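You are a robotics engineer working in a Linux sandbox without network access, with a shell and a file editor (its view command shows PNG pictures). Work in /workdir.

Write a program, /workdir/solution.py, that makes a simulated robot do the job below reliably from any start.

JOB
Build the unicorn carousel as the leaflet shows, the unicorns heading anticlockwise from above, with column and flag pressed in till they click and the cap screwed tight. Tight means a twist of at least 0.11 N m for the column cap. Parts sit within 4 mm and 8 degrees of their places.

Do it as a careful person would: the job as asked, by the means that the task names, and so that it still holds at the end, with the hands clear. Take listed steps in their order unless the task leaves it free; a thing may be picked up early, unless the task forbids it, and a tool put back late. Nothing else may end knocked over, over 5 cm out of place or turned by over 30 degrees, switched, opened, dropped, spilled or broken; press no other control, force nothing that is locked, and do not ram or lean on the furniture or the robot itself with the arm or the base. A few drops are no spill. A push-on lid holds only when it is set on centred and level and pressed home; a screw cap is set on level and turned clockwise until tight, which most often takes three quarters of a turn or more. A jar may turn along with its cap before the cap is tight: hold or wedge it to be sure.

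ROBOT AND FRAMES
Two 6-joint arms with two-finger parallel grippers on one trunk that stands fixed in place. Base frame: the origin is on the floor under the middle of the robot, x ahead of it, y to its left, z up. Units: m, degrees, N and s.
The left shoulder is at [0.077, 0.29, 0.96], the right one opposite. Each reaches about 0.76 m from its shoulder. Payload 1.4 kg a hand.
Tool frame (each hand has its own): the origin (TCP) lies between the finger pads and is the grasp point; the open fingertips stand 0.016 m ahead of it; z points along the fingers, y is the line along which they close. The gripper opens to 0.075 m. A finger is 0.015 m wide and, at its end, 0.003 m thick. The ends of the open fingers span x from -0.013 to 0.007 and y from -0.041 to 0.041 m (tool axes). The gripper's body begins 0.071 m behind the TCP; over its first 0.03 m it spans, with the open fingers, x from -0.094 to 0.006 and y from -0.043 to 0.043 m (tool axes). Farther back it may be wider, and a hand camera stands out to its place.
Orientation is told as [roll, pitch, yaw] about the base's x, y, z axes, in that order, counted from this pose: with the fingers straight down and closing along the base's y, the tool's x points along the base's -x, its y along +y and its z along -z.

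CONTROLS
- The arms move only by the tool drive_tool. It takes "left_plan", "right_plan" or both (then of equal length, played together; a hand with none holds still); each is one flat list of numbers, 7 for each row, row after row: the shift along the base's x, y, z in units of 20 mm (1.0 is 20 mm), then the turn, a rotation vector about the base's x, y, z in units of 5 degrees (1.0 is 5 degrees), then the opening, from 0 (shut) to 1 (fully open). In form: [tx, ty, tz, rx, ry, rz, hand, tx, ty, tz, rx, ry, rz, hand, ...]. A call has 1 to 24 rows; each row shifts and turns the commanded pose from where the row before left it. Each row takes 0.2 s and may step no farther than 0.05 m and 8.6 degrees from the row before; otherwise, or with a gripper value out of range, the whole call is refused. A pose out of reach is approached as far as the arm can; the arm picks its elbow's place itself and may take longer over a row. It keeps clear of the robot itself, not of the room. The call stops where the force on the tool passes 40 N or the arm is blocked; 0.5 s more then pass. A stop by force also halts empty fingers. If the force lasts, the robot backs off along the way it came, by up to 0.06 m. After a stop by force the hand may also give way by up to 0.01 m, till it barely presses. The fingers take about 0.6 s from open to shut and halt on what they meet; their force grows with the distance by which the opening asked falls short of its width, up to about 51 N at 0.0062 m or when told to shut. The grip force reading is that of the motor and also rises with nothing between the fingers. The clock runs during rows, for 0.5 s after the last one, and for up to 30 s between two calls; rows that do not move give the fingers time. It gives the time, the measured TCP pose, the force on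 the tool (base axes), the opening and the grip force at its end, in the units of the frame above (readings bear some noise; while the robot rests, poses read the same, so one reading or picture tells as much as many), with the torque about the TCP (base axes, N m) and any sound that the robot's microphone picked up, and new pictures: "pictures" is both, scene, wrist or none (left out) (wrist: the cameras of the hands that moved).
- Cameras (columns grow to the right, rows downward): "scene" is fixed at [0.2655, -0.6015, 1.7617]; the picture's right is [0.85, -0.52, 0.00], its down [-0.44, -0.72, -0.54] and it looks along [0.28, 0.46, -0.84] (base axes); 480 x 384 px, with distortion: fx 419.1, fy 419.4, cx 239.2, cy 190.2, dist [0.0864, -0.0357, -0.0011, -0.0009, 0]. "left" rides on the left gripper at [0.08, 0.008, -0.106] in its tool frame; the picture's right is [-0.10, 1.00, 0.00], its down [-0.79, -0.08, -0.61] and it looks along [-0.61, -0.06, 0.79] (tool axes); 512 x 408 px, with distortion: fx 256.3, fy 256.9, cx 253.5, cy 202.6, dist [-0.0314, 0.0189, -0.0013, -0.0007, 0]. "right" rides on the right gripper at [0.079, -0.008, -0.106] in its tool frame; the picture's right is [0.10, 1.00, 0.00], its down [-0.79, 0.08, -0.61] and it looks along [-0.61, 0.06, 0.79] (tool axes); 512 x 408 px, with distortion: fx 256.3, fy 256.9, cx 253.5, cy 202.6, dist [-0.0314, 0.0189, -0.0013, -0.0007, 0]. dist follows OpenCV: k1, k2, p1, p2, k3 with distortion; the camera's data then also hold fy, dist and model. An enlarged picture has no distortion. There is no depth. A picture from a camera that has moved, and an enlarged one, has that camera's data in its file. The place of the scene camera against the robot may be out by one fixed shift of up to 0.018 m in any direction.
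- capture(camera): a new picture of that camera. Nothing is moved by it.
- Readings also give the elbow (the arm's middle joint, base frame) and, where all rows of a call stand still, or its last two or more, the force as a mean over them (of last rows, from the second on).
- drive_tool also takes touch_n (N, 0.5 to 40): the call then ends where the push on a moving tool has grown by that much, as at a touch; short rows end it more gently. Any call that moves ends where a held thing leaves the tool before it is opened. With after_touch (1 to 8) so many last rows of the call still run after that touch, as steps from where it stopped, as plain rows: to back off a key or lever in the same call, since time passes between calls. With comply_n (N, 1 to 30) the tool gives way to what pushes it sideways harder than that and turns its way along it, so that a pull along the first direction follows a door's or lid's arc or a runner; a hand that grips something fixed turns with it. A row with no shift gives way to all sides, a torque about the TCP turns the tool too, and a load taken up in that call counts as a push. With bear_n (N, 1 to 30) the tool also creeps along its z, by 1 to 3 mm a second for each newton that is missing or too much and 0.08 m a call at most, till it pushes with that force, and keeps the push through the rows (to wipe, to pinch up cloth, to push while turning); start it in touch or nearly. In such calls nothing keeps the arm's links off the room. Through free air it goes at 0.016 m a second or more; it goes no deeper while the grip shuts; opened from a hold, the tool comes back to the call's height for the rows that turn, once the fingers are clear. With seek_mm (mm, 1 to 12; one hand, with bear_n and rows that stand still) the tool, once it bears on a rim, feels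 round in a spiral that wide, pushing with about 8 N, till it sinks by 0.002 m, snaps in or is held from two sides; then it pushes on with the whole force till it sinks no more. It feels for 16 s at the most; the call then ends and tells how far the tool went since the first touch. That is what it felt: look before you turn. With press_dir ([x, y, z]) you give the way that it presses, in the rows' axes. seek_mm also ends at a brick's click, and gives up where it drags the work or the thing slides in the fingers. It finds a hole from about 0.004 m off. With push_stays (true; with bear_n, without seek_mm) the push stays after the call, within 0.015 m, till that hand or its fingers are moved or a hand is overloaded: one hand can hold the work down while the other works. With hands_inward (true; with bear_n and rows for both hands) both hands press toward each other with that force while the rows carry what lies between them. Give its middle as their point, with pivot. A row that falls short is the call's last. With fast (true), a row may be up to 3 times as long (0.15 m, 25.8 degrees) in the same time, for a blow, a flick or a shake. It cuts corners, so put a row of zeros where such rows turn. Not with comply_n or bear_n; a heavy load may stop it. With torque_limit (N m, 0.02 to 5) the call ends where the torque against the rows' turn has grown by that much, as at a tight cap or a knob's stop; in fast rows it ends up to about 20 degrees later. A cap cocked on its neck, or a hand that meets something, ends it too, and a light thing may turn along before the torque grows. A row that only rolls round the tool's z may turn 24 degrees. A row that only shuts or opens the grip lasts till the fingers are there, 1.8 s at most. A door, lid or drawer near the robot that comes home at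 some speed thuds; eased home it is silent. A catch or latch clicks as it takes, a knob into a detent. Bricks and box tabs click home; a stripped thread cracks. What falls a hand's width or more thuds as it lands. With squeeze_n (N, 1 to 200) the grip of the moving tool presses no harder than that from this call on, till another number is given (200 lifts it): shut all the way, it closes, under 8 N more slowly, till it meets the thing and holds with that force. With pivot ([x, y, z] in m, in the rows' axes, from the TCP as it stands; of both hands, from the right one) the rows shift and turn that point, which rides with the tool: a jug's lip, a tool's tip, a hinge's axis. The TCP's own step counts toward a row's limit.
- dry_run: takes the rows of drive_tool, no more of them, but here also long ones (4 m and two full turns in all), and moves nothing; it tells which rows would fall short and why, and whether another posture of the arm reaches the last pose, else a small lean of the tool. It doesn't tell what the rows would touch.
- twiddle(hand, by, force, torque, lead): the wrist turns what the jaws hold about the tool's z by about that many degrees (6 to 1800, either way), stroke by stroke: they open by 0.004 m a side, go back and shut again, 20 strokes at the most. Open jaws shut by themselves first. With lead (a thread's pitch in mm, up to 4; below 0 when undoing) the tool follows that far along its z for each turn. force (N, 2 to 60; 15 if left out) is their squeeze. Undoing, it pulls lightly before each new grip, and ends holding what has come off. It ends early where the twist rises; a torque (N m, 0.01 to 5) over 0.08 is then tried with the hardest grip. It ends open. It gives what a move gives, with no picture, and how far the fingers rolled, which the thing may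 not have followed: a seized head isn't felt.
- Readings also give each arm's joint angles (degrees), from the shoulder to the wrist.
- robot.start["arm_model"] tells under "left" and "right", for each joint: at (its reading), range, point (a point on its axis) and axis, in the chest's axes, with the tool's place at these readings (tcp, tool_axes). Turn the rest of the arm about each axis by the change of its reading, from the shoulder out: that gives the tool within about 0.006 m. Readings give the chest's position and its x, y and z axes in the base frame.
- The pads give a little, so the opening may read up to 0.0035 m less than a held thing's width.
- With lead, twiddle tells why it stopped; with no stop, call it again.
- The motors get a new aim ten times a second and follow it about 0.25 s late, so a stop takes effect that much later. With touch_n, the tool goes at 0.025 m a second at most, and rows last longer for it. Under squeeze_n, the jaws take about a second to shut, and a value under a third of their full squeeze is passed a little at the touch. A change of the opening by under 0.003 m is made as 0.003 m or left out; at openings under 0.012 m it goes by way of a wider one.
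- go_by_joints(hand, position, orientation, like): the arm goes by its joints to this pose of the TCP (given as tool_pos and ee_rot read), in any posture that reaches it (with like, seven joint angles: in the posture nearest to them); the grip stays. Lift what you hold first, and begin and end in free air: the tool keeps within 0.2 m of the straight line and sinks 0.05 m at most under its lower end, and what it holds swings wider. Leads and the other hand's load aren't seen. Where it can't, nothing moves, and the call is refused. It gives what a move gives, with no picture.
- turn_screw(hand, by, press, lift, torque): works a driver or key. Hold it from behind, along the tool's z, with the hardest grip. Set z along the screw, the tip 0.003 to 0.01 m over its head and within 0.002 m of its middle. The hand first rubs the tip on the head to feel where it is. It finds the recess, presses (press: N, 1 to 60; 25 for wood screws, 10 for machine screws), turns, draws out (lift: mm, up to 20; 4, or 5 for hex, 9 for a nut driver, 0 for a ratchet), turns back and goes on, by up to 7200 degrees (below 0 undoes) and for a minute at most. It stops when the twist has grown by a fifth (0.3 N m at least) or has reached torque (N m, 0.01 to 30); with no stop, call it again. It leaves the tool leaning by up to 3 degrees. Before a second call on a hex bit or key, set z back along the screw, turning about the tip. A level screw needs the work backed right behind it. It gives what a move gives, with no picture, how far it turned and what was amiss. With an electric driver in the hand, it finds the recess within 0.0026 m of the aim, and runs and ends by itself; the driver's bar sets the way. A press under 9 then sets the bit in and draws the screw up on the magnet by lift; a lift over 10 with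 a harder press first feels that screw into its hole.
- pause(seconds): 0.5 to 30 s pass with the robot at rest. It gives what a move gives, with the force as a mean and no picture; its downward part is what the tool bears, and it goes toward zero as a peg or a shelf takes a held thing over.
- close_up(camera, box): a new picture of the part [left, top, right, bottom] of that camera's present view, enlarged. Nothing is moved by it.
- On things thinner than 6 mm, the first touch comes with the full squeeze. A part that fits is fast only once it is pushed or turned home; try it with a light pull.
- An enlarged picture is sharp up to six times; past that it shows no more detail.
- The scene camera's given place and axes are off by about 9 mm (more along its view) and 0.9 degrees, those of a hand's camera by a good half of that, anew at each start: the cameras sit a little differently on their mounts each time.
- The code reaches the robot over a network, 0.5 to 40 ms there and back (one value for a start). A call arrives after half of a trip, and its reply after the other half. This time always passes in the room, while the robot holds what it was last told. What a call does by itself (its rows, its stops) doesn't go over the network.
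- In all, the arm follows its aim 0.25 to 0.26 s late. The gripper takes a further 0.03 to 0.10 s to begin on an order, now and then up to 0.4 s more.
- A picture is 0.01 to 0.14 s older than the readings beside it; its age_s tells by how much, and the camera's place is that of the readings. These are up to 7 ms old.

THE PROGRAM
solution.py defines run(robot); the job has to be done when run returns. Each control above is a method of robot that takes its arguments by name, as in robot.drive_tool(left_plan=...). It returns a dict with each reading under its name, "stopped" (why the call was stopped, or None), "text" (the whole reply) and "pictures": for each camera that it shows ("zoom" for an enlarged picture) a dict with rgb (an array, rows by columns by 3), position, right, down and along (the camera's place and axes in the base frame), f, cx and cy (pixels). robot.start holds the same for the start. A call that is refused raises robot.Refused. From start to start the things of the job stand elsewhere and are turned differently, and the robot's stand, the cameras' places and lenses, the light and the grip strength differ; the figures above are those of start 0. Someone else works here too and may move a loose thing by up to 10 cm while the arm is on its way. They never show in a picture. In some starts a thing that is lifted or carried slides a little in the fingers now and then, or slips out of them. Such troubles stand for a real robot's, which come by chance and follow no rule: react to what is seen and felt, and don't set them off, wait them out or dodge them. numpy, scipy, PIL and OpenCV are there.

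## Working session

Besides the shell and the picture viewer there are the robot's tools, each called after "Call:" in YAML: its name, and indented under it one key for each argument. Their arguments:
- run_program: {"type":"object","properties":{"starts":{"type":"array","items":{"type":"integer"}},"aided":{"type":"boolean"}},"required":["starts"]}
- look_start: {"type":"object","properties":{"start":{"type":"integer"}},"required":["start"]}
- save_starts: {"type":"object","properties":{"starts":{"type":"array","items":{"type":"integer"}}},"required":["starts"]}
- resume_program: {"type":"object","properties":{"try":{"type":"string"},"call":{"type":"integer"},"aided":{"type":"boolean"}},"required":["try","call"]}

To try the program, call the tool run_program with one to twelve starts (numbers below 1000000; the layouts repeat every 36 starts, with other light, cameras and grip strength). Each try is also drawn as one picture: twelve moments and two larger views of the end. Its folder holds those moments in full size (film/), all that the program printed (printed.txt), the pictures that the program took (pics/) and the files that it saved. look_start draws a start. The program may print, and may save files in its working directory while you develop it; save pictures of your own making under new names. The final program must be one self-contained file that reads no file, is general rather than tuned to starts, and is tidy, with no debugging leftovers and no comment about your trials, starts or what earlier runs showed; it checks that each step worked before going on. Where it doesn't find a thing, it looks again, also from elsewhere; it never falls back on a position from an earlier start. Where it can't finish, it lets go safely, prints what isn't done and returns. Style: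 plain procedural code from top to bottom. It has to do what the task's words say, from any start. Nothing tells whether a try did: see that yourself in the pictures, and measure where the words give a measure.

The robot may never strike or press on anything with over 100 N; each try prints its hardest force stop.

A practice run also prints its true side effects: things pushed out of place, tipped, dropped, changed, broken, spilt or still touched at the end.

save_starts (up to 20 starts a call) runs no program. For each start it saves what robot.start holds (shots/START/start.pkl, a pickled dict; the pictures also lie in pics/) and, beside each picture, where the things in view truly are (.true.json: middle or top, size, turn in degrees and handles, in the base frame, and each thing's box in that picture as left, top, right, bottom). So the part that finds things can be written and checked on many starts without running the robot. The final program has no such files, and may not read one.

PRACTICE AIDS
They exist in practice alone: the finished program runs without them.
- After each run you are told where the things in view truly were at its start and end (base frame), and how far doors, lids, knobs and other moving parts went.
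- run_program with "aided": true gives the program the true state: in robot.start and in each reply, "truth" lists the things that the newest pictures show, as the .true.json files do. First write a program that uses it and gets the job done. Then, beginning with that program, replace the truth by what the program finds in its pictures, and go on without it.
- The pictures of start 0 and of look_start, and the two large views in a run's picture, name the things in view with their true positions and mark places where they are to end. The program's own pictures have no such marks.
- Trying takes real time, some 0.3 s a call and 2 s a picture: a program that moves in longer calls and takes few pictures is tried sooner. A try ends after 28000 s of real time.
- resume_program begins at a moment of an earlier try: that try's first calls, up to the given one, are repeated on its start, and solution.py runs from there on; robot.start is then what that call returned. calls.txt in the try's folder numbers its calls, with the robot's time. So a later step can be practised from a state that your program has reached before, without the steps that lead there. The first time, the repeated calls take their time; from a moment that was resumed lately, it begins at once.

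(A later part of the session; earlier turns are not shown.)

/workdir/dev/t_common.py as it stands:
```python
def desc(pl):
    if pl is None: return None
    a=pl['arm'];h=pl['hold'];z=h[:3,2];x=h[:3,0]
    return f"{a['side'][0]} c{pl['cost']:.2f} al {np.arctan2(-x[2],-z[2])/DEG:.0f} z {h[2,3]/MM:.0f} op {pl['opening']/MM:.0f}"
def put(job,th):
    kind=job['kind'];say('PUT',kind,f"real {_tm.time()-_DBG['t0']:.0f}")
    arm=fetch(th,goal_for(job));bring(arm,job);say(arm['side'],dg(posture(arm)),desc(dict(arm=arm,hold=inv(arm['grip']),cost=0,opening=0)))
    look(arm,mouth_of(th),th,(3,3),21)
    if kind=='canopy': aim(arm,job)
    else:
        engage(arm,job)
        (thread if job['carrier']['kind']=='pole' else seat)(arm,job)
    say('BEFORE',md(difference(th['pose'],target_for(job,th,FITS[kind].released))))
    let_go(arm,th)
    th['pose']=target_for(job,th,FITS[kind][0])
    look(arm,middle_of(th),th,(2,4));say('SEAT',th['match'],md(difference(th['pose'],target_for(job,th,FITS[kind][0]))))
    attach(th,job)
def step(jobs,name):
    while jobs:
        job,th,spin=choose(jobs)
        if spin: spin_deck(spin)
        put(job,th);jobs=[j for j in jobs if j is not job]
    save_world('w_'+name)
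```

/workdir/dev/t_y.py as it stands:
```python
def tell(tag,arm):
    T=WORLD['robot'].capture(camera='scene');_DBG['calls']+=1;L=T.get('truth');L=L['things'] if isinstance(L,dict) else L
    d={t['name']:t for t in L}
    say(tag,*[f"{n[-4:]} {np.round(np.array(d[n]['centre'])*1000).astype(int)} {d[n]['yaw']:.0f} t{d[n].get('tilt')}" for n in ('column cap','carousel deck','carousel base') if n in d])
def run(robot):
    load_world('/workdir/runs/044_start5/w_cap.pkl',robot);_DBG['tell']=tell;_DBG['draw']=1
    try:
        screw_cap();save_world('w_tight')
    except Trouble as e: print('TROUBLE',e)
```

```bash
cd /workdir; ls; wc -l src/*.py dev/t_common.py dev/t_y.py; cat src/85_turning.py
```

```text
build.py
dev
lg
mont.py
pics
py
runs
shots
solution.py
src
start0
   106 src/10_poses.py
   115 src/20_arm.py
   152 src/30_motion.py
   110 src/40_shapes.py
   151 src/45_parts.py
   164 src/50_room.py
   298 src/60_vision.py
   154 src/65_views.py
   311 src/70_search.py
   178 src/75_plans.py
   419 src/80_handling.py
   152 src/85_turning.py
    38 src/90_steps.py
     0 src/99_run.py
    23 dev/t_common.py
     9 dev/t_y.py
  2380 total
# ------------------------------------------------------------------------ turning about the axis

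STEP = 5 * DEG
LEAD = 4 * MM / (2 * np.pi)                 # the cap's way down for each radian
TWIST = 0.15                                # N m, with some to spare over the 0.11 asked


def arcs(arm, point, opening, obstacles, wanted):
    """The best run of tool poses, STEP apart and anticlockwise, in which the fingertips grip an
    upright axis at a point; gives its cost, too."""
    headings = bearing(point - arm["root"][:3, 3]) + np.arange(-30, 31) * STEP
    best = (np.inf, None)
    for tilt in np.arange(0, 71, 10) * DEG:
        tools = (shift(*point) @ hand_pose(headings, np.full(len(headings), tilt))
                 @ shift(-3 * MM, 0, -10 * MM))
        joints = solve_joints(arm["root"], tools)
        costs = awkwardness(joints)
        good = np.isfinite(costs)
        costs[good] += crowding(arm, joints[good], opening, obstacles)
        for length in range(3, min(int(abs(wanted) / STEP) + 2, 37)):
            runs = np.lib.stride_tricks.sliding_window_view(costs, length + 1).max(1)
            cost = runs.min() + 0.6 * np.ceil(abs(wanted) / STEP / length - 0.01)
            if cost < best[0]:
                best = (cost, tools[runs.argmin():][:length + 1])
    return best


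def stroke(arm, tools):
    """Turn what stands between the jaws along a run of tool poses; gives by how much."""
    set_jaws(arm, 0)
    start = tool_now(arm)
    follow(arm, solve_joints(arm["root"], tools[1:]), 0.011, learn=False)
    angle = difference(tool_now(arm), start)[5]
    say("stroke", arm["side"], dg(angle), mm(arm["width"]), md(difference(tool_now(arm), tools[-1])))  #D
    return angle


def spin_deck(angle):
    """Turn the deck, with all that is on it, by the column's neck."""
    column = things_of("column")[0]
    neck, opening = carry(column["pose"], 146 * MM * UP), 0.042
    arm, (_, tools) = min([(arm, arcs(arm, neck, opening, WORLD["things"], angle)) for arm in WORLD["arms"]],
                          key=lambda pair: pair[1][0])
    if tools is None:
        raise Trouble("the deck cannot be turned")
    tools = tools[::int(np.sign(angle))]
    park(other(arm))
    set_jaws(arm, opening, squeeze_n=8)
    travel(arm, solve_joints(arm["root"], way_out(arm, tools[0], opening, WORLD["things"])))
    glide(arm, tools[0])
    while True:
        run = tools[:round(abs(angle) / STEP) + 1]
        settle(arm, run[0], np.zeros(3), ROUGH, 2)
        turned = stroke(arm, run)
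        spin_model(turned)
        angle -= turned
        set_jaws(arm, opening)
        if abs(angle) < 2 * STEP:
            break
        follow(arm, solve_joints(arm["root"], run[::-1][1:]), 0.02)
    glide(arm, way_out(arm, tool_now(arm), opening, WORLD["things"]))


def rim_grips(arm):
    """Tool poses in which the fingertips pinch the deck's rim from above and below; best first."""
    around, skew, dip = RANDOM.uniform((0, -25, 10), (360, 25, 25), (4000, 3)).T * DEG
    tools = (things_of("deck")[0]["pose"] @ turn(Z, around) @ shift(75 * MM, 0, 7.5 * MM)
             @ turn(Z, np.pi + skew) @ turn(Y, np.pi / 2 + dip)
             @ turn(Z, RANDOM.choice([-90, 90], len(dip)) * DEG)
             @ shift(-1.5 * MM, 0, (7.5 * np.sin(dip) - 12) * MM))
    joints = solve_joints(arm["root"], tools)
    costs = awkwardness(joints) + 2 * dip + abs(skew)
    good = cheapest(costs, 600)
    costs = costs[good] + crowding(arm, joints[good], 0.028, WORLD["things"])
    return [(costs[i], tools[good[i]]) for i in cheapest(costs, 12)]


def plan_screwing(point):
    """The arm that is to turn the cap, its strokes, and the pose in which the other one holds."""
    best = (np.inf, None, None, None)
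    for holder in WORLD["arms"]:
        for cost, tool in rim_grips(holder):
            busy = arm_things(holder, solve_joints(holder["root"], tool))
            more, tools = arcs(other(holder), point, 0.044, WORLD["things"] + [
                {**one, "kind": "arm"} for one in busy], 2 * np.pi)
            if way_out(holder, tool, 0.028, WORLD["things"]) is not None:
                best = min(best, (cost + more, other(holder), tools, tool), key=lambda plan: plan[0])
    if best[1] is None:
        raise Trouble("the cap cannot be reached for screwing")
    say("screwing", best[1]["side"], f"{best[0]:.1f}", len(best[2]), dg(np.arccos(-best[2][0, 2, 2])))  #D
    return best[1:]


def approach(arm, tool, opening, squeeze):
    """Bring the open hand round something that stays where it is."""
    set_jaws(arm, opening, squeeze_n=squeeze)
    travel(arm, solve_joints(arm["root"], way_out(arm, tool, opening, WORLD["things"])))
    glide(arm, tool)


def screw_stroke(arm, tools):
    """Grip the cap and turn it along a run of tool poses; gives the angle and whether the twist
    came up to the limit."""
    settle(arm, tools[0], np.zeros(3), ROUGH, 2)
    set_jaws(arm, 0)
    if abs(arm["width"] / MM - HOLDS["cap"][0]) > 4:
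        raise Trouble("the hand is not holding the cap properly")
    start, tight = tool_now(arm), False
    sinking = shift(z=-MM - np.arange(len(tools)) * STEP * LEAD)
    try:
        follow(arm, solve_joints(arm["root"], sinking @ tools)[1:], 0.012, False, torque_limit=TWIST)
    except Stopped as stop:
        tight = "torque" in str(stop)
        if not tight:
            raise
    angle = -difference(tool_now(arm), start)[5]
    say("screw", dg(angle), tight, mm(arm["width"]), arm["wrench"][5], other(arm)["wrench"][:3], mm(other(arm)["width"]))  #D
    set_jaws(arm, 0.044)
    return angle, tight


def screw_cap():
    """Hold the deck by its rim and turn the cap till the twist comes up twice in a row."""
    cap = things_of("cap")[0]
    planned = carry(cap["pose"], 6 * MM * UP)
    arm, tools, hold = plan_screwing(planned)
    holder, tools = other(arm), tools[::-1]
    park(arm)
    approach(holder, hold, 0.028, 8)
    settle(holder, hold, 12 * MM * UP, np.r_[MM, MM, 0.6 * MM, [2 * DEG] * 3], 4)
    set_jaws(holder, 0)
    if not 0.01 < holder["width"] < 0.02:
        raise Trouble("the hand is not holding the deck's rim")
    approach(arm, shift(z=6 * MM) @ tools[0], 0.044, 10)
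    stops = 0
    for _ in range(25):
        look(arm, middle_of(cap), alone=True)
        cap["seat"][2, 3] = np.clip(height_of(cap, cap), 148, 156) * MM
        run = shift(*carry(cap["pose"], 9.5 * MM * UP) - planned) @ tools
        say("cap at", mm(cap["seat"][2, 3]), mm(cap["pose"][:3, 3] - carousel()[0]["pose"][:3, 3]))  #D
        angle, tight = screw_stroke(arm, run)
        _DBG.get("tell", lambda *a: 0)("after", arm)  #D
        cap["seat"][2, 3] = max(cap["seat"][2, 3] - angle * LEAD, 148 * MM)
        stops = stops + 1 if tight else 0
        if stops > 1 and angle < 25 * DEG:
            break
        follow(arm, solve_joints(arm["root"], run[round(angle / STEP)::-1]), 0.025)
    let_go(arm, cap)
    set_jaws(holder, 0.028)
    glide(holder, way_out(holder, tool_now(holder), 0.028, WORLD["things"]))
    if stops < 2:
        raise Trouble("the cap does not get tight")
```

```bash
cd /workdir; cat src/10_poses.py src/30_motion.py; cat dev/t_common.py dev/t_y.py dev/debug.py
```

```text
"""Build the unicorn carousel with two soft arms and their hand cameras.

The arms are first calibrated on the carousel's base. Every part is found by its colour and then
located by fitting its outline. Grasps and paths are sampled and checked against a model of the
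table. While one hand brings a part to its place the other one watches, so that each fit is
aimed from two views. Poses are 4 x 4 matrices in the base frame; the tables of shapes are in mm.
"""
import itertools
from collections import namedtuple

import cv2
import numpy as np
from numpy.linalg import inv, norm
from scipy.optimize import least_squares
from scipy.spatial.transform import Rotation

MM = 0.001
DEG = np.pi / 180
TABLE = 0.74
UP = np.array([0.0, 0.0, 1.0])
X, Y, Z = 0, 1, 2
RANDOM = np.random.default_rng(0)
WORLD = {"robot": None, "arms": [], "things": [], "built": [], "clicked": False}


class Trouble(Exception):
    """A step did not work out; it may be tried again."""


class Stopped(Trouble):
    """The robot ended a move early."""


# ---------------------------------------------------------------------------------------- poses

def shift(x=0.0, y=0.0, z=0.0):
    """Translations; like the other pose functions it takes arrays, too."""
    offset = np.stack(np.broadcast_arrays(x, y, z), -1)
    pose = np.tile(np.eye(4), offset.shape[:-1] + (1, 1))
    pose[..., :3, 3] = offset
    return pose


def turn(axis, angle):
    pose = shift(np.zeros_like(angle))
    i, j = (axis + 1) % 3, (axis + 2) % 3
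    pose[..., i, i] = pose[..., j, j] = np.cos(angle)
    pose[..., j, i] = np.sin(angle)
    pose[..., i, j] = -np.sin(angle)
    return pose


def twist(vector):
    """The pose for a translation and a rotation vector."""
    pose = shift(*vector[:3])
    pose[:3, :3] = Rotation.from_rotvec(vector[3:]).as_matrix()
    return pose


def difference(pose, origin):
    """Translation and rotation vector from origin to pose, in the base frame's axes."""
    spin = pose[..., :3, :3] @ np.swapaxes(origin[..., :3, :3], -1, -2)
    return np.concatenate([pose[..., :3, 3] - origin[..., :3, 3],
                           Rotation.from_matrix(spin).as_rotvec()], -1)


def nudged(pose, step):
    """The pose moved by a step as difference() tells it."""
    moved = twist(step) @ pose
    moved[:3, 3] = pose[:3, 3] + step[:3]
    return moved


def carry(pose, points):
    return np.asarray(points) @ np.swapaxes(pose[..., :3, :3], -1, -2) + (
        pose[..., :3, 3] if np.ndim(points) == 1 else pose[..., None, :3, 3])


def unit(vectors):
    return vectors / (norm(vectors, axis=-1, keepdims=True) + 1e-12)


def standing(point, axis=UP, front=(1.0, 0.01, 0.02)):
    """The pose at point with its z along axis and its x as near to front as can be."""
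    axis = unit(np.asarray(axis, float))
    side = unit(np.cross(axis, front))
    pose = shift(*point)
    pose[:3, :3] = np.c_[np.cross(side, axis), side, axis]
    return pose


def bearing(vector):
    return np.arctan2(vector[..., 1], vector[..., 0])


def wrapped(angle, period=2 * np.pi):
    return (angle + period / 2) % period - period / 2


def lean(pose, axis=UP):
    return np.arccos(np.clip(pose[..., :3, 2] @ axis, -1, 1))


def hand_pose(heading, tilt):
    """Fingers down, then tipped forward along the heading; the camera is on the near side."""
    return turn(Z, heading) @ turn(Y, np.pi - tilt)
# --------------------------------------------------------------------------------------- motion

def take_readings(reply):
    for arm in WORLD["arms"]:
        joints = read_joints(arm, reply)
        arm["slack"] = np.clip(arm["slack"] + (joints - arm["read"]) / arm["play"], -1, 1)
        arm["read"] = joints
        arm["width"] = reply[arm["side"] + "_grip_width"]
        arm["wrench"] = np.r_[reply[arm["side"] + "_force"], reply[arm["side"] + "_moment"]]
        if arm["held"]:
            arm["held"].update(pose=tool_now(arm) @ arm["grip"], squash=squash_in(arm))
    WORLD["clicked"] |= "snap" in reply.get("text", "")
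    WORLD["reply"] = reply  #D


def squash_in(arm):
    """How the jaws press a thin-walled part out of shape, in its own frame."""
    thing = arm["held"]
    narrow = (arm["width"] / MM + 0.8) / HOLDS[thing["kind"]][0] if thing["kind"] in THIN else 1
    narrow = np.clip(narrow, 0.7, 1)
    frame = standing(thing["shape"]["middle"], arm["grip"][1, :3], UP + 0.01)
    return frame @ np.diag([narrow ** -0.28, narrow ** -0.28, narrow, 1]) @ inv(frame)


def drive(arm, commands, **options):
    """Send joint commands, a row or more for each, and give the wrist time to come to rest."""
    joints = [arm["command"]]
    for command in list(commands) + [commands[-1]] * 2:
        step = difference(*tool_pose(arm["stand"], np.array([command, joints[-1]])))
        count = int(max(norm(step[:3]) / 0.04, norm(step[3:]) / (7 * DEG),
                        abs(command - joints[-1]).max() / (9 * DEG))) + 1
        joints.extend(np.linspace(joints[-1], command, count + 1)[1:])
    poses = tool_pose(arm["stand"], np.array(joints))
    steps = difference(poses[1:], poses[:-1]) / np.repeat([0.02, 5 * DEG], 3)
    rows = np.c_[steps, np.full(len(steps), arm["opening"] / JAW)]
    for first in range(0, len(rows), 24):
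        plan = rows[first:first + 24]
        reply = WORLD["robot"].drive_tool(**{arm["side"] + "_plan": plan.ravel().tolist()},
                                          **options)
        arm["command"] = joints[first + len(plan)]
        take_readings(reply)
        trace(arm, plan, reply)  #D
        if reply["stopped"]:
            arm["command"] = arm["read"].copy()
            raise Stopped(f"the {arm['side']} arm was stopped: {reply['stopped']}")


def lag_for(arm, way):
    """How far the command has to lead joints that move this way (+1 or -1), or rest (0)."""
    return arm["lag"].mean(0) + way * (arm["lag"][1] - arm["lag"][0]) / 2


def give_for(arm, joints, point, force):
    """How far the command has to lead the joints to put a force on a point of the tool."""
    frames = link_frames(arm["root"], joints)
    torques = np.asarray(force) @ jacobian(frames, carry(frames[6], point))[:3]
    return torques * (1 / STIFFNESS + arm["sag"])


def load_for(arm, joints):
    weight = WEIGHTS.get(arm["held"]["kind"], 0) if arm["held"] else 0
    return give_for(arm, joints, np.zeros(3), weight * UP) if weight else 0


def command_for(arm, joints, way):
    return joints - bent(arm, joints) + arm["play"] * way + lag_for(arm, way) + load_for(arm, joints)


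def learn_lag(arm, way):
    """Update the lags of the joints that have just come to rest after moving this way."""
    lag = arm["command"] - arm["read"] - load_for(arm, posture(arm))
    error = np.clip(lag - lag_for(arm, way), -DEG, DEG) * abs(way)
    _DBG.setdefault("lags", []).append((arm["side"], arm["read"], way, lag, bool(arm["held"])))  #D
    arm["lag"] += error * np.array([0.35 - 0.15 * way, 0.35 + 0.15 * way])


def follow(arm, path, pace=0.035, learn=True, **options):
    """Move through the postures of a path, gently at both ends; pace is the longest row."""
    path = np.vstack([posture(arm), path])
    hops = difference(*[tool_pose(arm["root"], ends) for ends in (path[1:], path[:-1])])
    lengths = np.maximum(norm(hops[:, :3], axis=1), 0.3 * abs(np.diff(path, axis=0)).max(1))
    marks = np.r_[0, np.cumsum(lengths + 1e-9)]
    count = int(marks[-1] / pace) + 3
    speed = np.minimum(np.minimum(np.arange(count) + 0.8, np.arange(count)[::-1] + 0.4), 2)
    where = np.cumsum(speed) / speed.sum() * marks[-1]
    rows = np.stack([np.interp(where, marks, column) for column in path.T], 1)
    anchor, way, commands = path[0], np.zeros(6), []
    for row in rows:
        moving = abs(row - anchor) > 0.25 * DEG
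        way = np.where(moving, np.sign(row - anchor), way)
        anchor = np.where(moving, row, anchor)
        commands.append(command_for(arm, row, way))
    drive(arm, commands, **options)
    if learn:
        learn_lag(arm, way * (way * (path[-1] - rows[len(rows) // 2]) > 0.7 * DEG))


def line(arm, start, end):
    """The postures along a straight line between two tool poses."""
    step = difference(end, start)
    count = int(max(norm(step[:3]) / 0.01, norm(step[3:]) / (4 * DEG))) + 2
    poses = np.array([nudged(start, step * part) for part in np.linspace(0, 1, count)])
    joints = solve_joints(arm["root"], poses)
    if leeway(joints).min() < -3.5 * DEG:
        raise Trouble("a straight move is out of reach")
    return joints


def glide(arm, goal, pace=0.012, learn=True):
    follow(arm, line(arm, tool_now(arm), goal)[1:], pace, learn)


def settle(arm, goal, point, tolerance, tries=8):
    """Bring a point that rides on the tool precisely to where the goal pose puts it.

    Sticking joints cannot make small steps and stop with some scatter. So as few joints as
    will do are moved, each from a little way off, until the readings are within the tolerance
    (three shifts and three turns in the base frame's axes).
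    """
    for _ in range(tries):
        joints = posture(arm)
        frames = link_frames(arm["root"], joints)
        here = frames[6] @ shift(*point)
        error = difference(goal @ shift(*point), here) / tolerance
        if abs(error).max() < 1:
            return
        effect = jacobian(frames, here[:3, 3])
        scaled = effect / np.asarray(tolerance)[:, None]
        options = []
        for chosen in np.array(list(itertools.product((0, 1), repeat=6))[1:]):
            part = scaled * chosen
            change = np.linalg.solve(part.T @ part + np.eye(6) / (4 * DEG) ** 2, part.T @ error)
            cost = norm(error - part @ change) ** 2 + norm(part * SCATTER) ** 2
            options.append((cost, change, chosen))
        _, change, chosen = min(options, key=lambda option: option[0])
        short = abs(change) < 0.6 * DEG
        rising = short & (abs(effect[2]) > 0.1)
        way = np.where(rising, -np.sign(effect[2]), np.sign(change)) * chosen
        end = command_for(arm, joints + change, way)
        start = np.where(short, command_for(arm, joints + change - way * 0.7 * DEG, -way),
                         command_for(arm, joints, way))
        start = np.where(chosen, start, end)
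        drive(arm, [start] * (1 + short[chosen > 0].any())
              + [start + (end - start) * part for part in (0.45, 0.75, 0.92, 1)])
        if _DBG.get("settle"): say("    e", md(error * tolerance), "want", dg(change), "miss", dg(posture(arm) - joints - change), "lag", dg(arm["command"] - arm["read"]))  #D
        arm["slack"] = np.where(chosen, way, arm["slack"])
        learn_lag(arm, way)


def set_jaws(arm, opening, **options):
    arm["opening"] = float(np.clip(opening, 0, JAW))
    drive(arm, [arm["command"]], **options)
def desc(pl):
    if pl is None: return None
    a=pl['arm'];h=pl['hold'];z=h[:3,2];x=h[:3,0]
    return f"{a['side'][0]} c{pl['cost']:.2f} al {np.arctan2(-x[2],-z[2])/DEG:.0f} z {h[2,3]/MM:.0f} op {pl['opening']/MM:.0f}"
def put(job,th):
    kind=job['kind'];say('PUT',kind,f"real {_tm.time()-_DBG['t0']:.0f}")
    arm=fetch(th,goal_for(job));bring(arm,job);say(arm['side'],dg(posture(arm)),desc(dict(arm=arm,hold=inv(arm['grip']),cost=0,opening=0)))
    look(arm,mouth_of(th),th,(3,3),21)
    if kind=='canopy': aim(arm,job)
    else:
        engage(arm,job)
        (thread if job['carrier']['kind']=='pole' else seat)(arm,job)
    say('BEFORE',md(difference(th['pose'],target_for(job,th,FITS[kind].released))))
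    let_go(arm,th)
    th['pose']=target_for(job,th,FITS[kind][0])
    look(arm,middle_of(th),th,(2,4));say('SEAT',th['match'],md(difference(th['pose'],target_for(job,th,FITS[kind][0]))))
    attach(th,job)
def step(jobs,name):
    while jobs:
        job,th,spin=choose(jobs)
        if spin: spin_deck(spin)
        put(job,th);jobs=[j for j in jobs if j is not job]
    save_world('w_'+name)
def tell(tag,arm):
    T=WORLD['robot'].capture(camera='scene');_DBG['calls']+=1;L=T.get('truth');L=L['things'] if isinstance(L,dict) else L
    d={t['name']:t for t in L}
    say(tag,*[f"{n[-4:]} {np.round(np.array(d[n]['centre'])*1000).astype(int)} {d[n]['yaw']:.0f} t{d[n].get('tilt')}" for n in ('column cap','carousel deck','carousel base') if n in d])
def run(robot):
    load_world('/workdir/runs/044_start5/w_cap.pkl',robot);_DBG['tell']=tell;_DBG['draw']=1
    try:
        screw_cap();save_world('w_tight')
    except Trouble as e: print('TROUBLE',e)
import pickle as _pk, time as _tm, os as _os
np.set_printoptions(precision=2,suppress=True,linewidth=170)
_DBG={'calls':0,'pics':[],'t0':_tm.time()}
def say(*a):
    with open('log.txt','a') as f: print(f"[{_DBG['calls']}|{WORLD.get('reply',{}).get('clock',0):.0f}]",*a,file=f)
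def trace(arm,plan,reply):
    _DBG['calls']+=1
    if [l for l in reply['text'].splitlines() if not l.startswith(('left_','right_','chest','clock','stops so')) and 'allow a turn' not in l]: say('EVENT',arm['side'],[l for l in reply['text'].splitlines() if not l.startswith(('left_','right_','chest','clock','stops so')) and 'allow a turn' not in l])
def mm(v): return np.round(np.asarray(v)*1e3,1)
def dg(v): return np.round(np.asarray(v)/DEG,2)
def md(v): return f'{mm(v[:3])}{dg(v[3:])}'
def keep(name,obj): _pk.dump(obj,open(name+'.pkl','wb'))
def load(path): return _pk.load(open(path,'rb'))
def slim(p): return {**{k:p[k] for k in ('rgb','f','centre','hands')},'pose':p['pose'].copy(),'side':p['arm']['side'] if 'arm' in p else p['side'],'n':p.get('n',-1),'scale':p.get('scale',p['f']/.4)}
def fat(p):
    p=dict(p);p['smooth']=cv2.GaussianBlur(p['rgb'].astype(np.float32),(0,0),.8);p['pose']=p['pose'].copy();p.setdefault('scale',p['f']/.4)
    for a in WORLD['arms']:
        if a['side']==p['side']: p['arm']=a
    return p
def snapped(p,told):
    _DBG['calls']+=1;p['n']=_DBG['calls'];a=p['arm']
    p['drift']=difference(standing(told['position'],told['along'],told['right']),tool_pose(a['stand'],a['read'])@a['given mount'])
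    if _DBG.get('keep'): _DBG['pics'].append(dict(slim(p),tag=_DBG.get('tag')))
def overlay(p,things,z=1.5,text=''):
    im=cv2.resize(p['rgb'],None,fx=z,fy=z,interpolation=cv2.INTER_CUBIC)
    for k,t in enumerate(things):
        for x in drawn(p,t)[1]: cv2.circle(im,tuple(np.round(((x+.5)*z-.5)*16).astype(int).tolist()),13,[(255,255,0),(0,255,0),(0,255,255),(255,0,0)][k%4],-1,cv2.LINE_AA,4)
    im=np.ascontiguousarray(im[::-1,::-1]);cv2.putText(im,text,(4,16),0,.5,(255,255,0),1,cv2.LINE_AA)
    return im
def fitted(pictures,ts,cues):
    _DBG['cues']=cues
    if _DBG.get('draw'):
        _os.makedirs('fit',exist_ok=True)
        for i,p in enumerate(pictures):
            cv2.imwrite(f"fit/{p.get('n',0):04d}.jpg",overlay(p,ts,1,f"{p.get('n')} "+' '.join(f"{t['kind'][:3]}{t['match'][i]*100:.0f}" for t in ts))[:,:,::-1])
def grid(ims,cols=3,scale=1,out='/tmp/a.png'):
    ims=[cv2.resize(np.ascontiguousarray(i),None,fx=scale,fy=scale,interpolation=cv2.INTER_CUBIC if scale>1 else cv2.INTER_AREA) for i in ims]
    h=max(i.shape[0] for i in ims);w=max(i.shape[1] for i in ims);M=np.zeros(((len(ims)+cols-1)//cols*h,cols*w,3),np.uint8)
    for k,i in enumerate(ims): M[k//cols*h:k//cols*h+i.shape[0],k%cols*w:k%cols*w+i.shape[1]]=i
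    cv2.imwrite(out,M[:,:,::-1])
def begin(robot):
    WORLD['robot']=robot;WORLD['arms']=[new_arm('left',1,robot.start),new_arm('right',-1,robot.start)];take_readings(robot.start)
def save_world(name):
    shapes=bare();keep(name,dict(arms=WORLD['arms'],things=WORLD['things'],extra={k:v for k,v in WORLD.items() if k not in ('robot','arms','things','reply','tiles','calibration')}));say('saved',name)
    for t,s in zip(WORLD['things'],shapes): t['shape']=s
def load_world(path,robot=None):
    D=load(path);WORLD.update(D['extra']);WORLD['arms']=D['arms'];WORLD['things']=D['things']
    if things_of('room'):
        things_of('room')[0]['kind']='stand';new_thing('walls',shift(*things_of('base')[0]['pose'][:2,3],TABLE))
    for t in D['things']: t['shape']=SHAPES[t['kind']];t.setdefault('lean',np.eye(4));t.setdefault('squash',np.eye(4))
    things_of('base')[0].setdefault('home',shift(*things_of('base')[0]['pose'][:2,3],TABLE))
    if robot: WORLD['robot']=robot;take_readings(robot.start)
    return D
def bare():
    shapes=[t.pop('shape') for t in WORLD['things']]
    return shapes
def looked(pictures,arm,thing,spread,span):
    if not _DBG.get('looks'): return
    _os.makedirs('looks',exist_ok=True);shapes=bare()
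    P=[dict(slim(p),rgb=cv2.imencode('.jpg',p['rgb'],[cv2.IMWRITE_JPEG_QUALITY,97])[1]) for p in pictures]
    keep(f"looks/{_DBG['calls']:04d}",dict(arms=WORLD['arms'],things=WORLD['things'],extra=dict(built=WORLD.get('built',[])),args=(P,arm,thing,spread,span)))
    for t,s in zip(WORLD['things'],shapes): t['shape']=s
def load_look(path):
    P,arm,thing,spread,span=load_world(path)['args']
    return [fat(dict(p,rgb=cv2.imdecode(p['rgb'],1))) for p in P],arm,thing,spread,span
```

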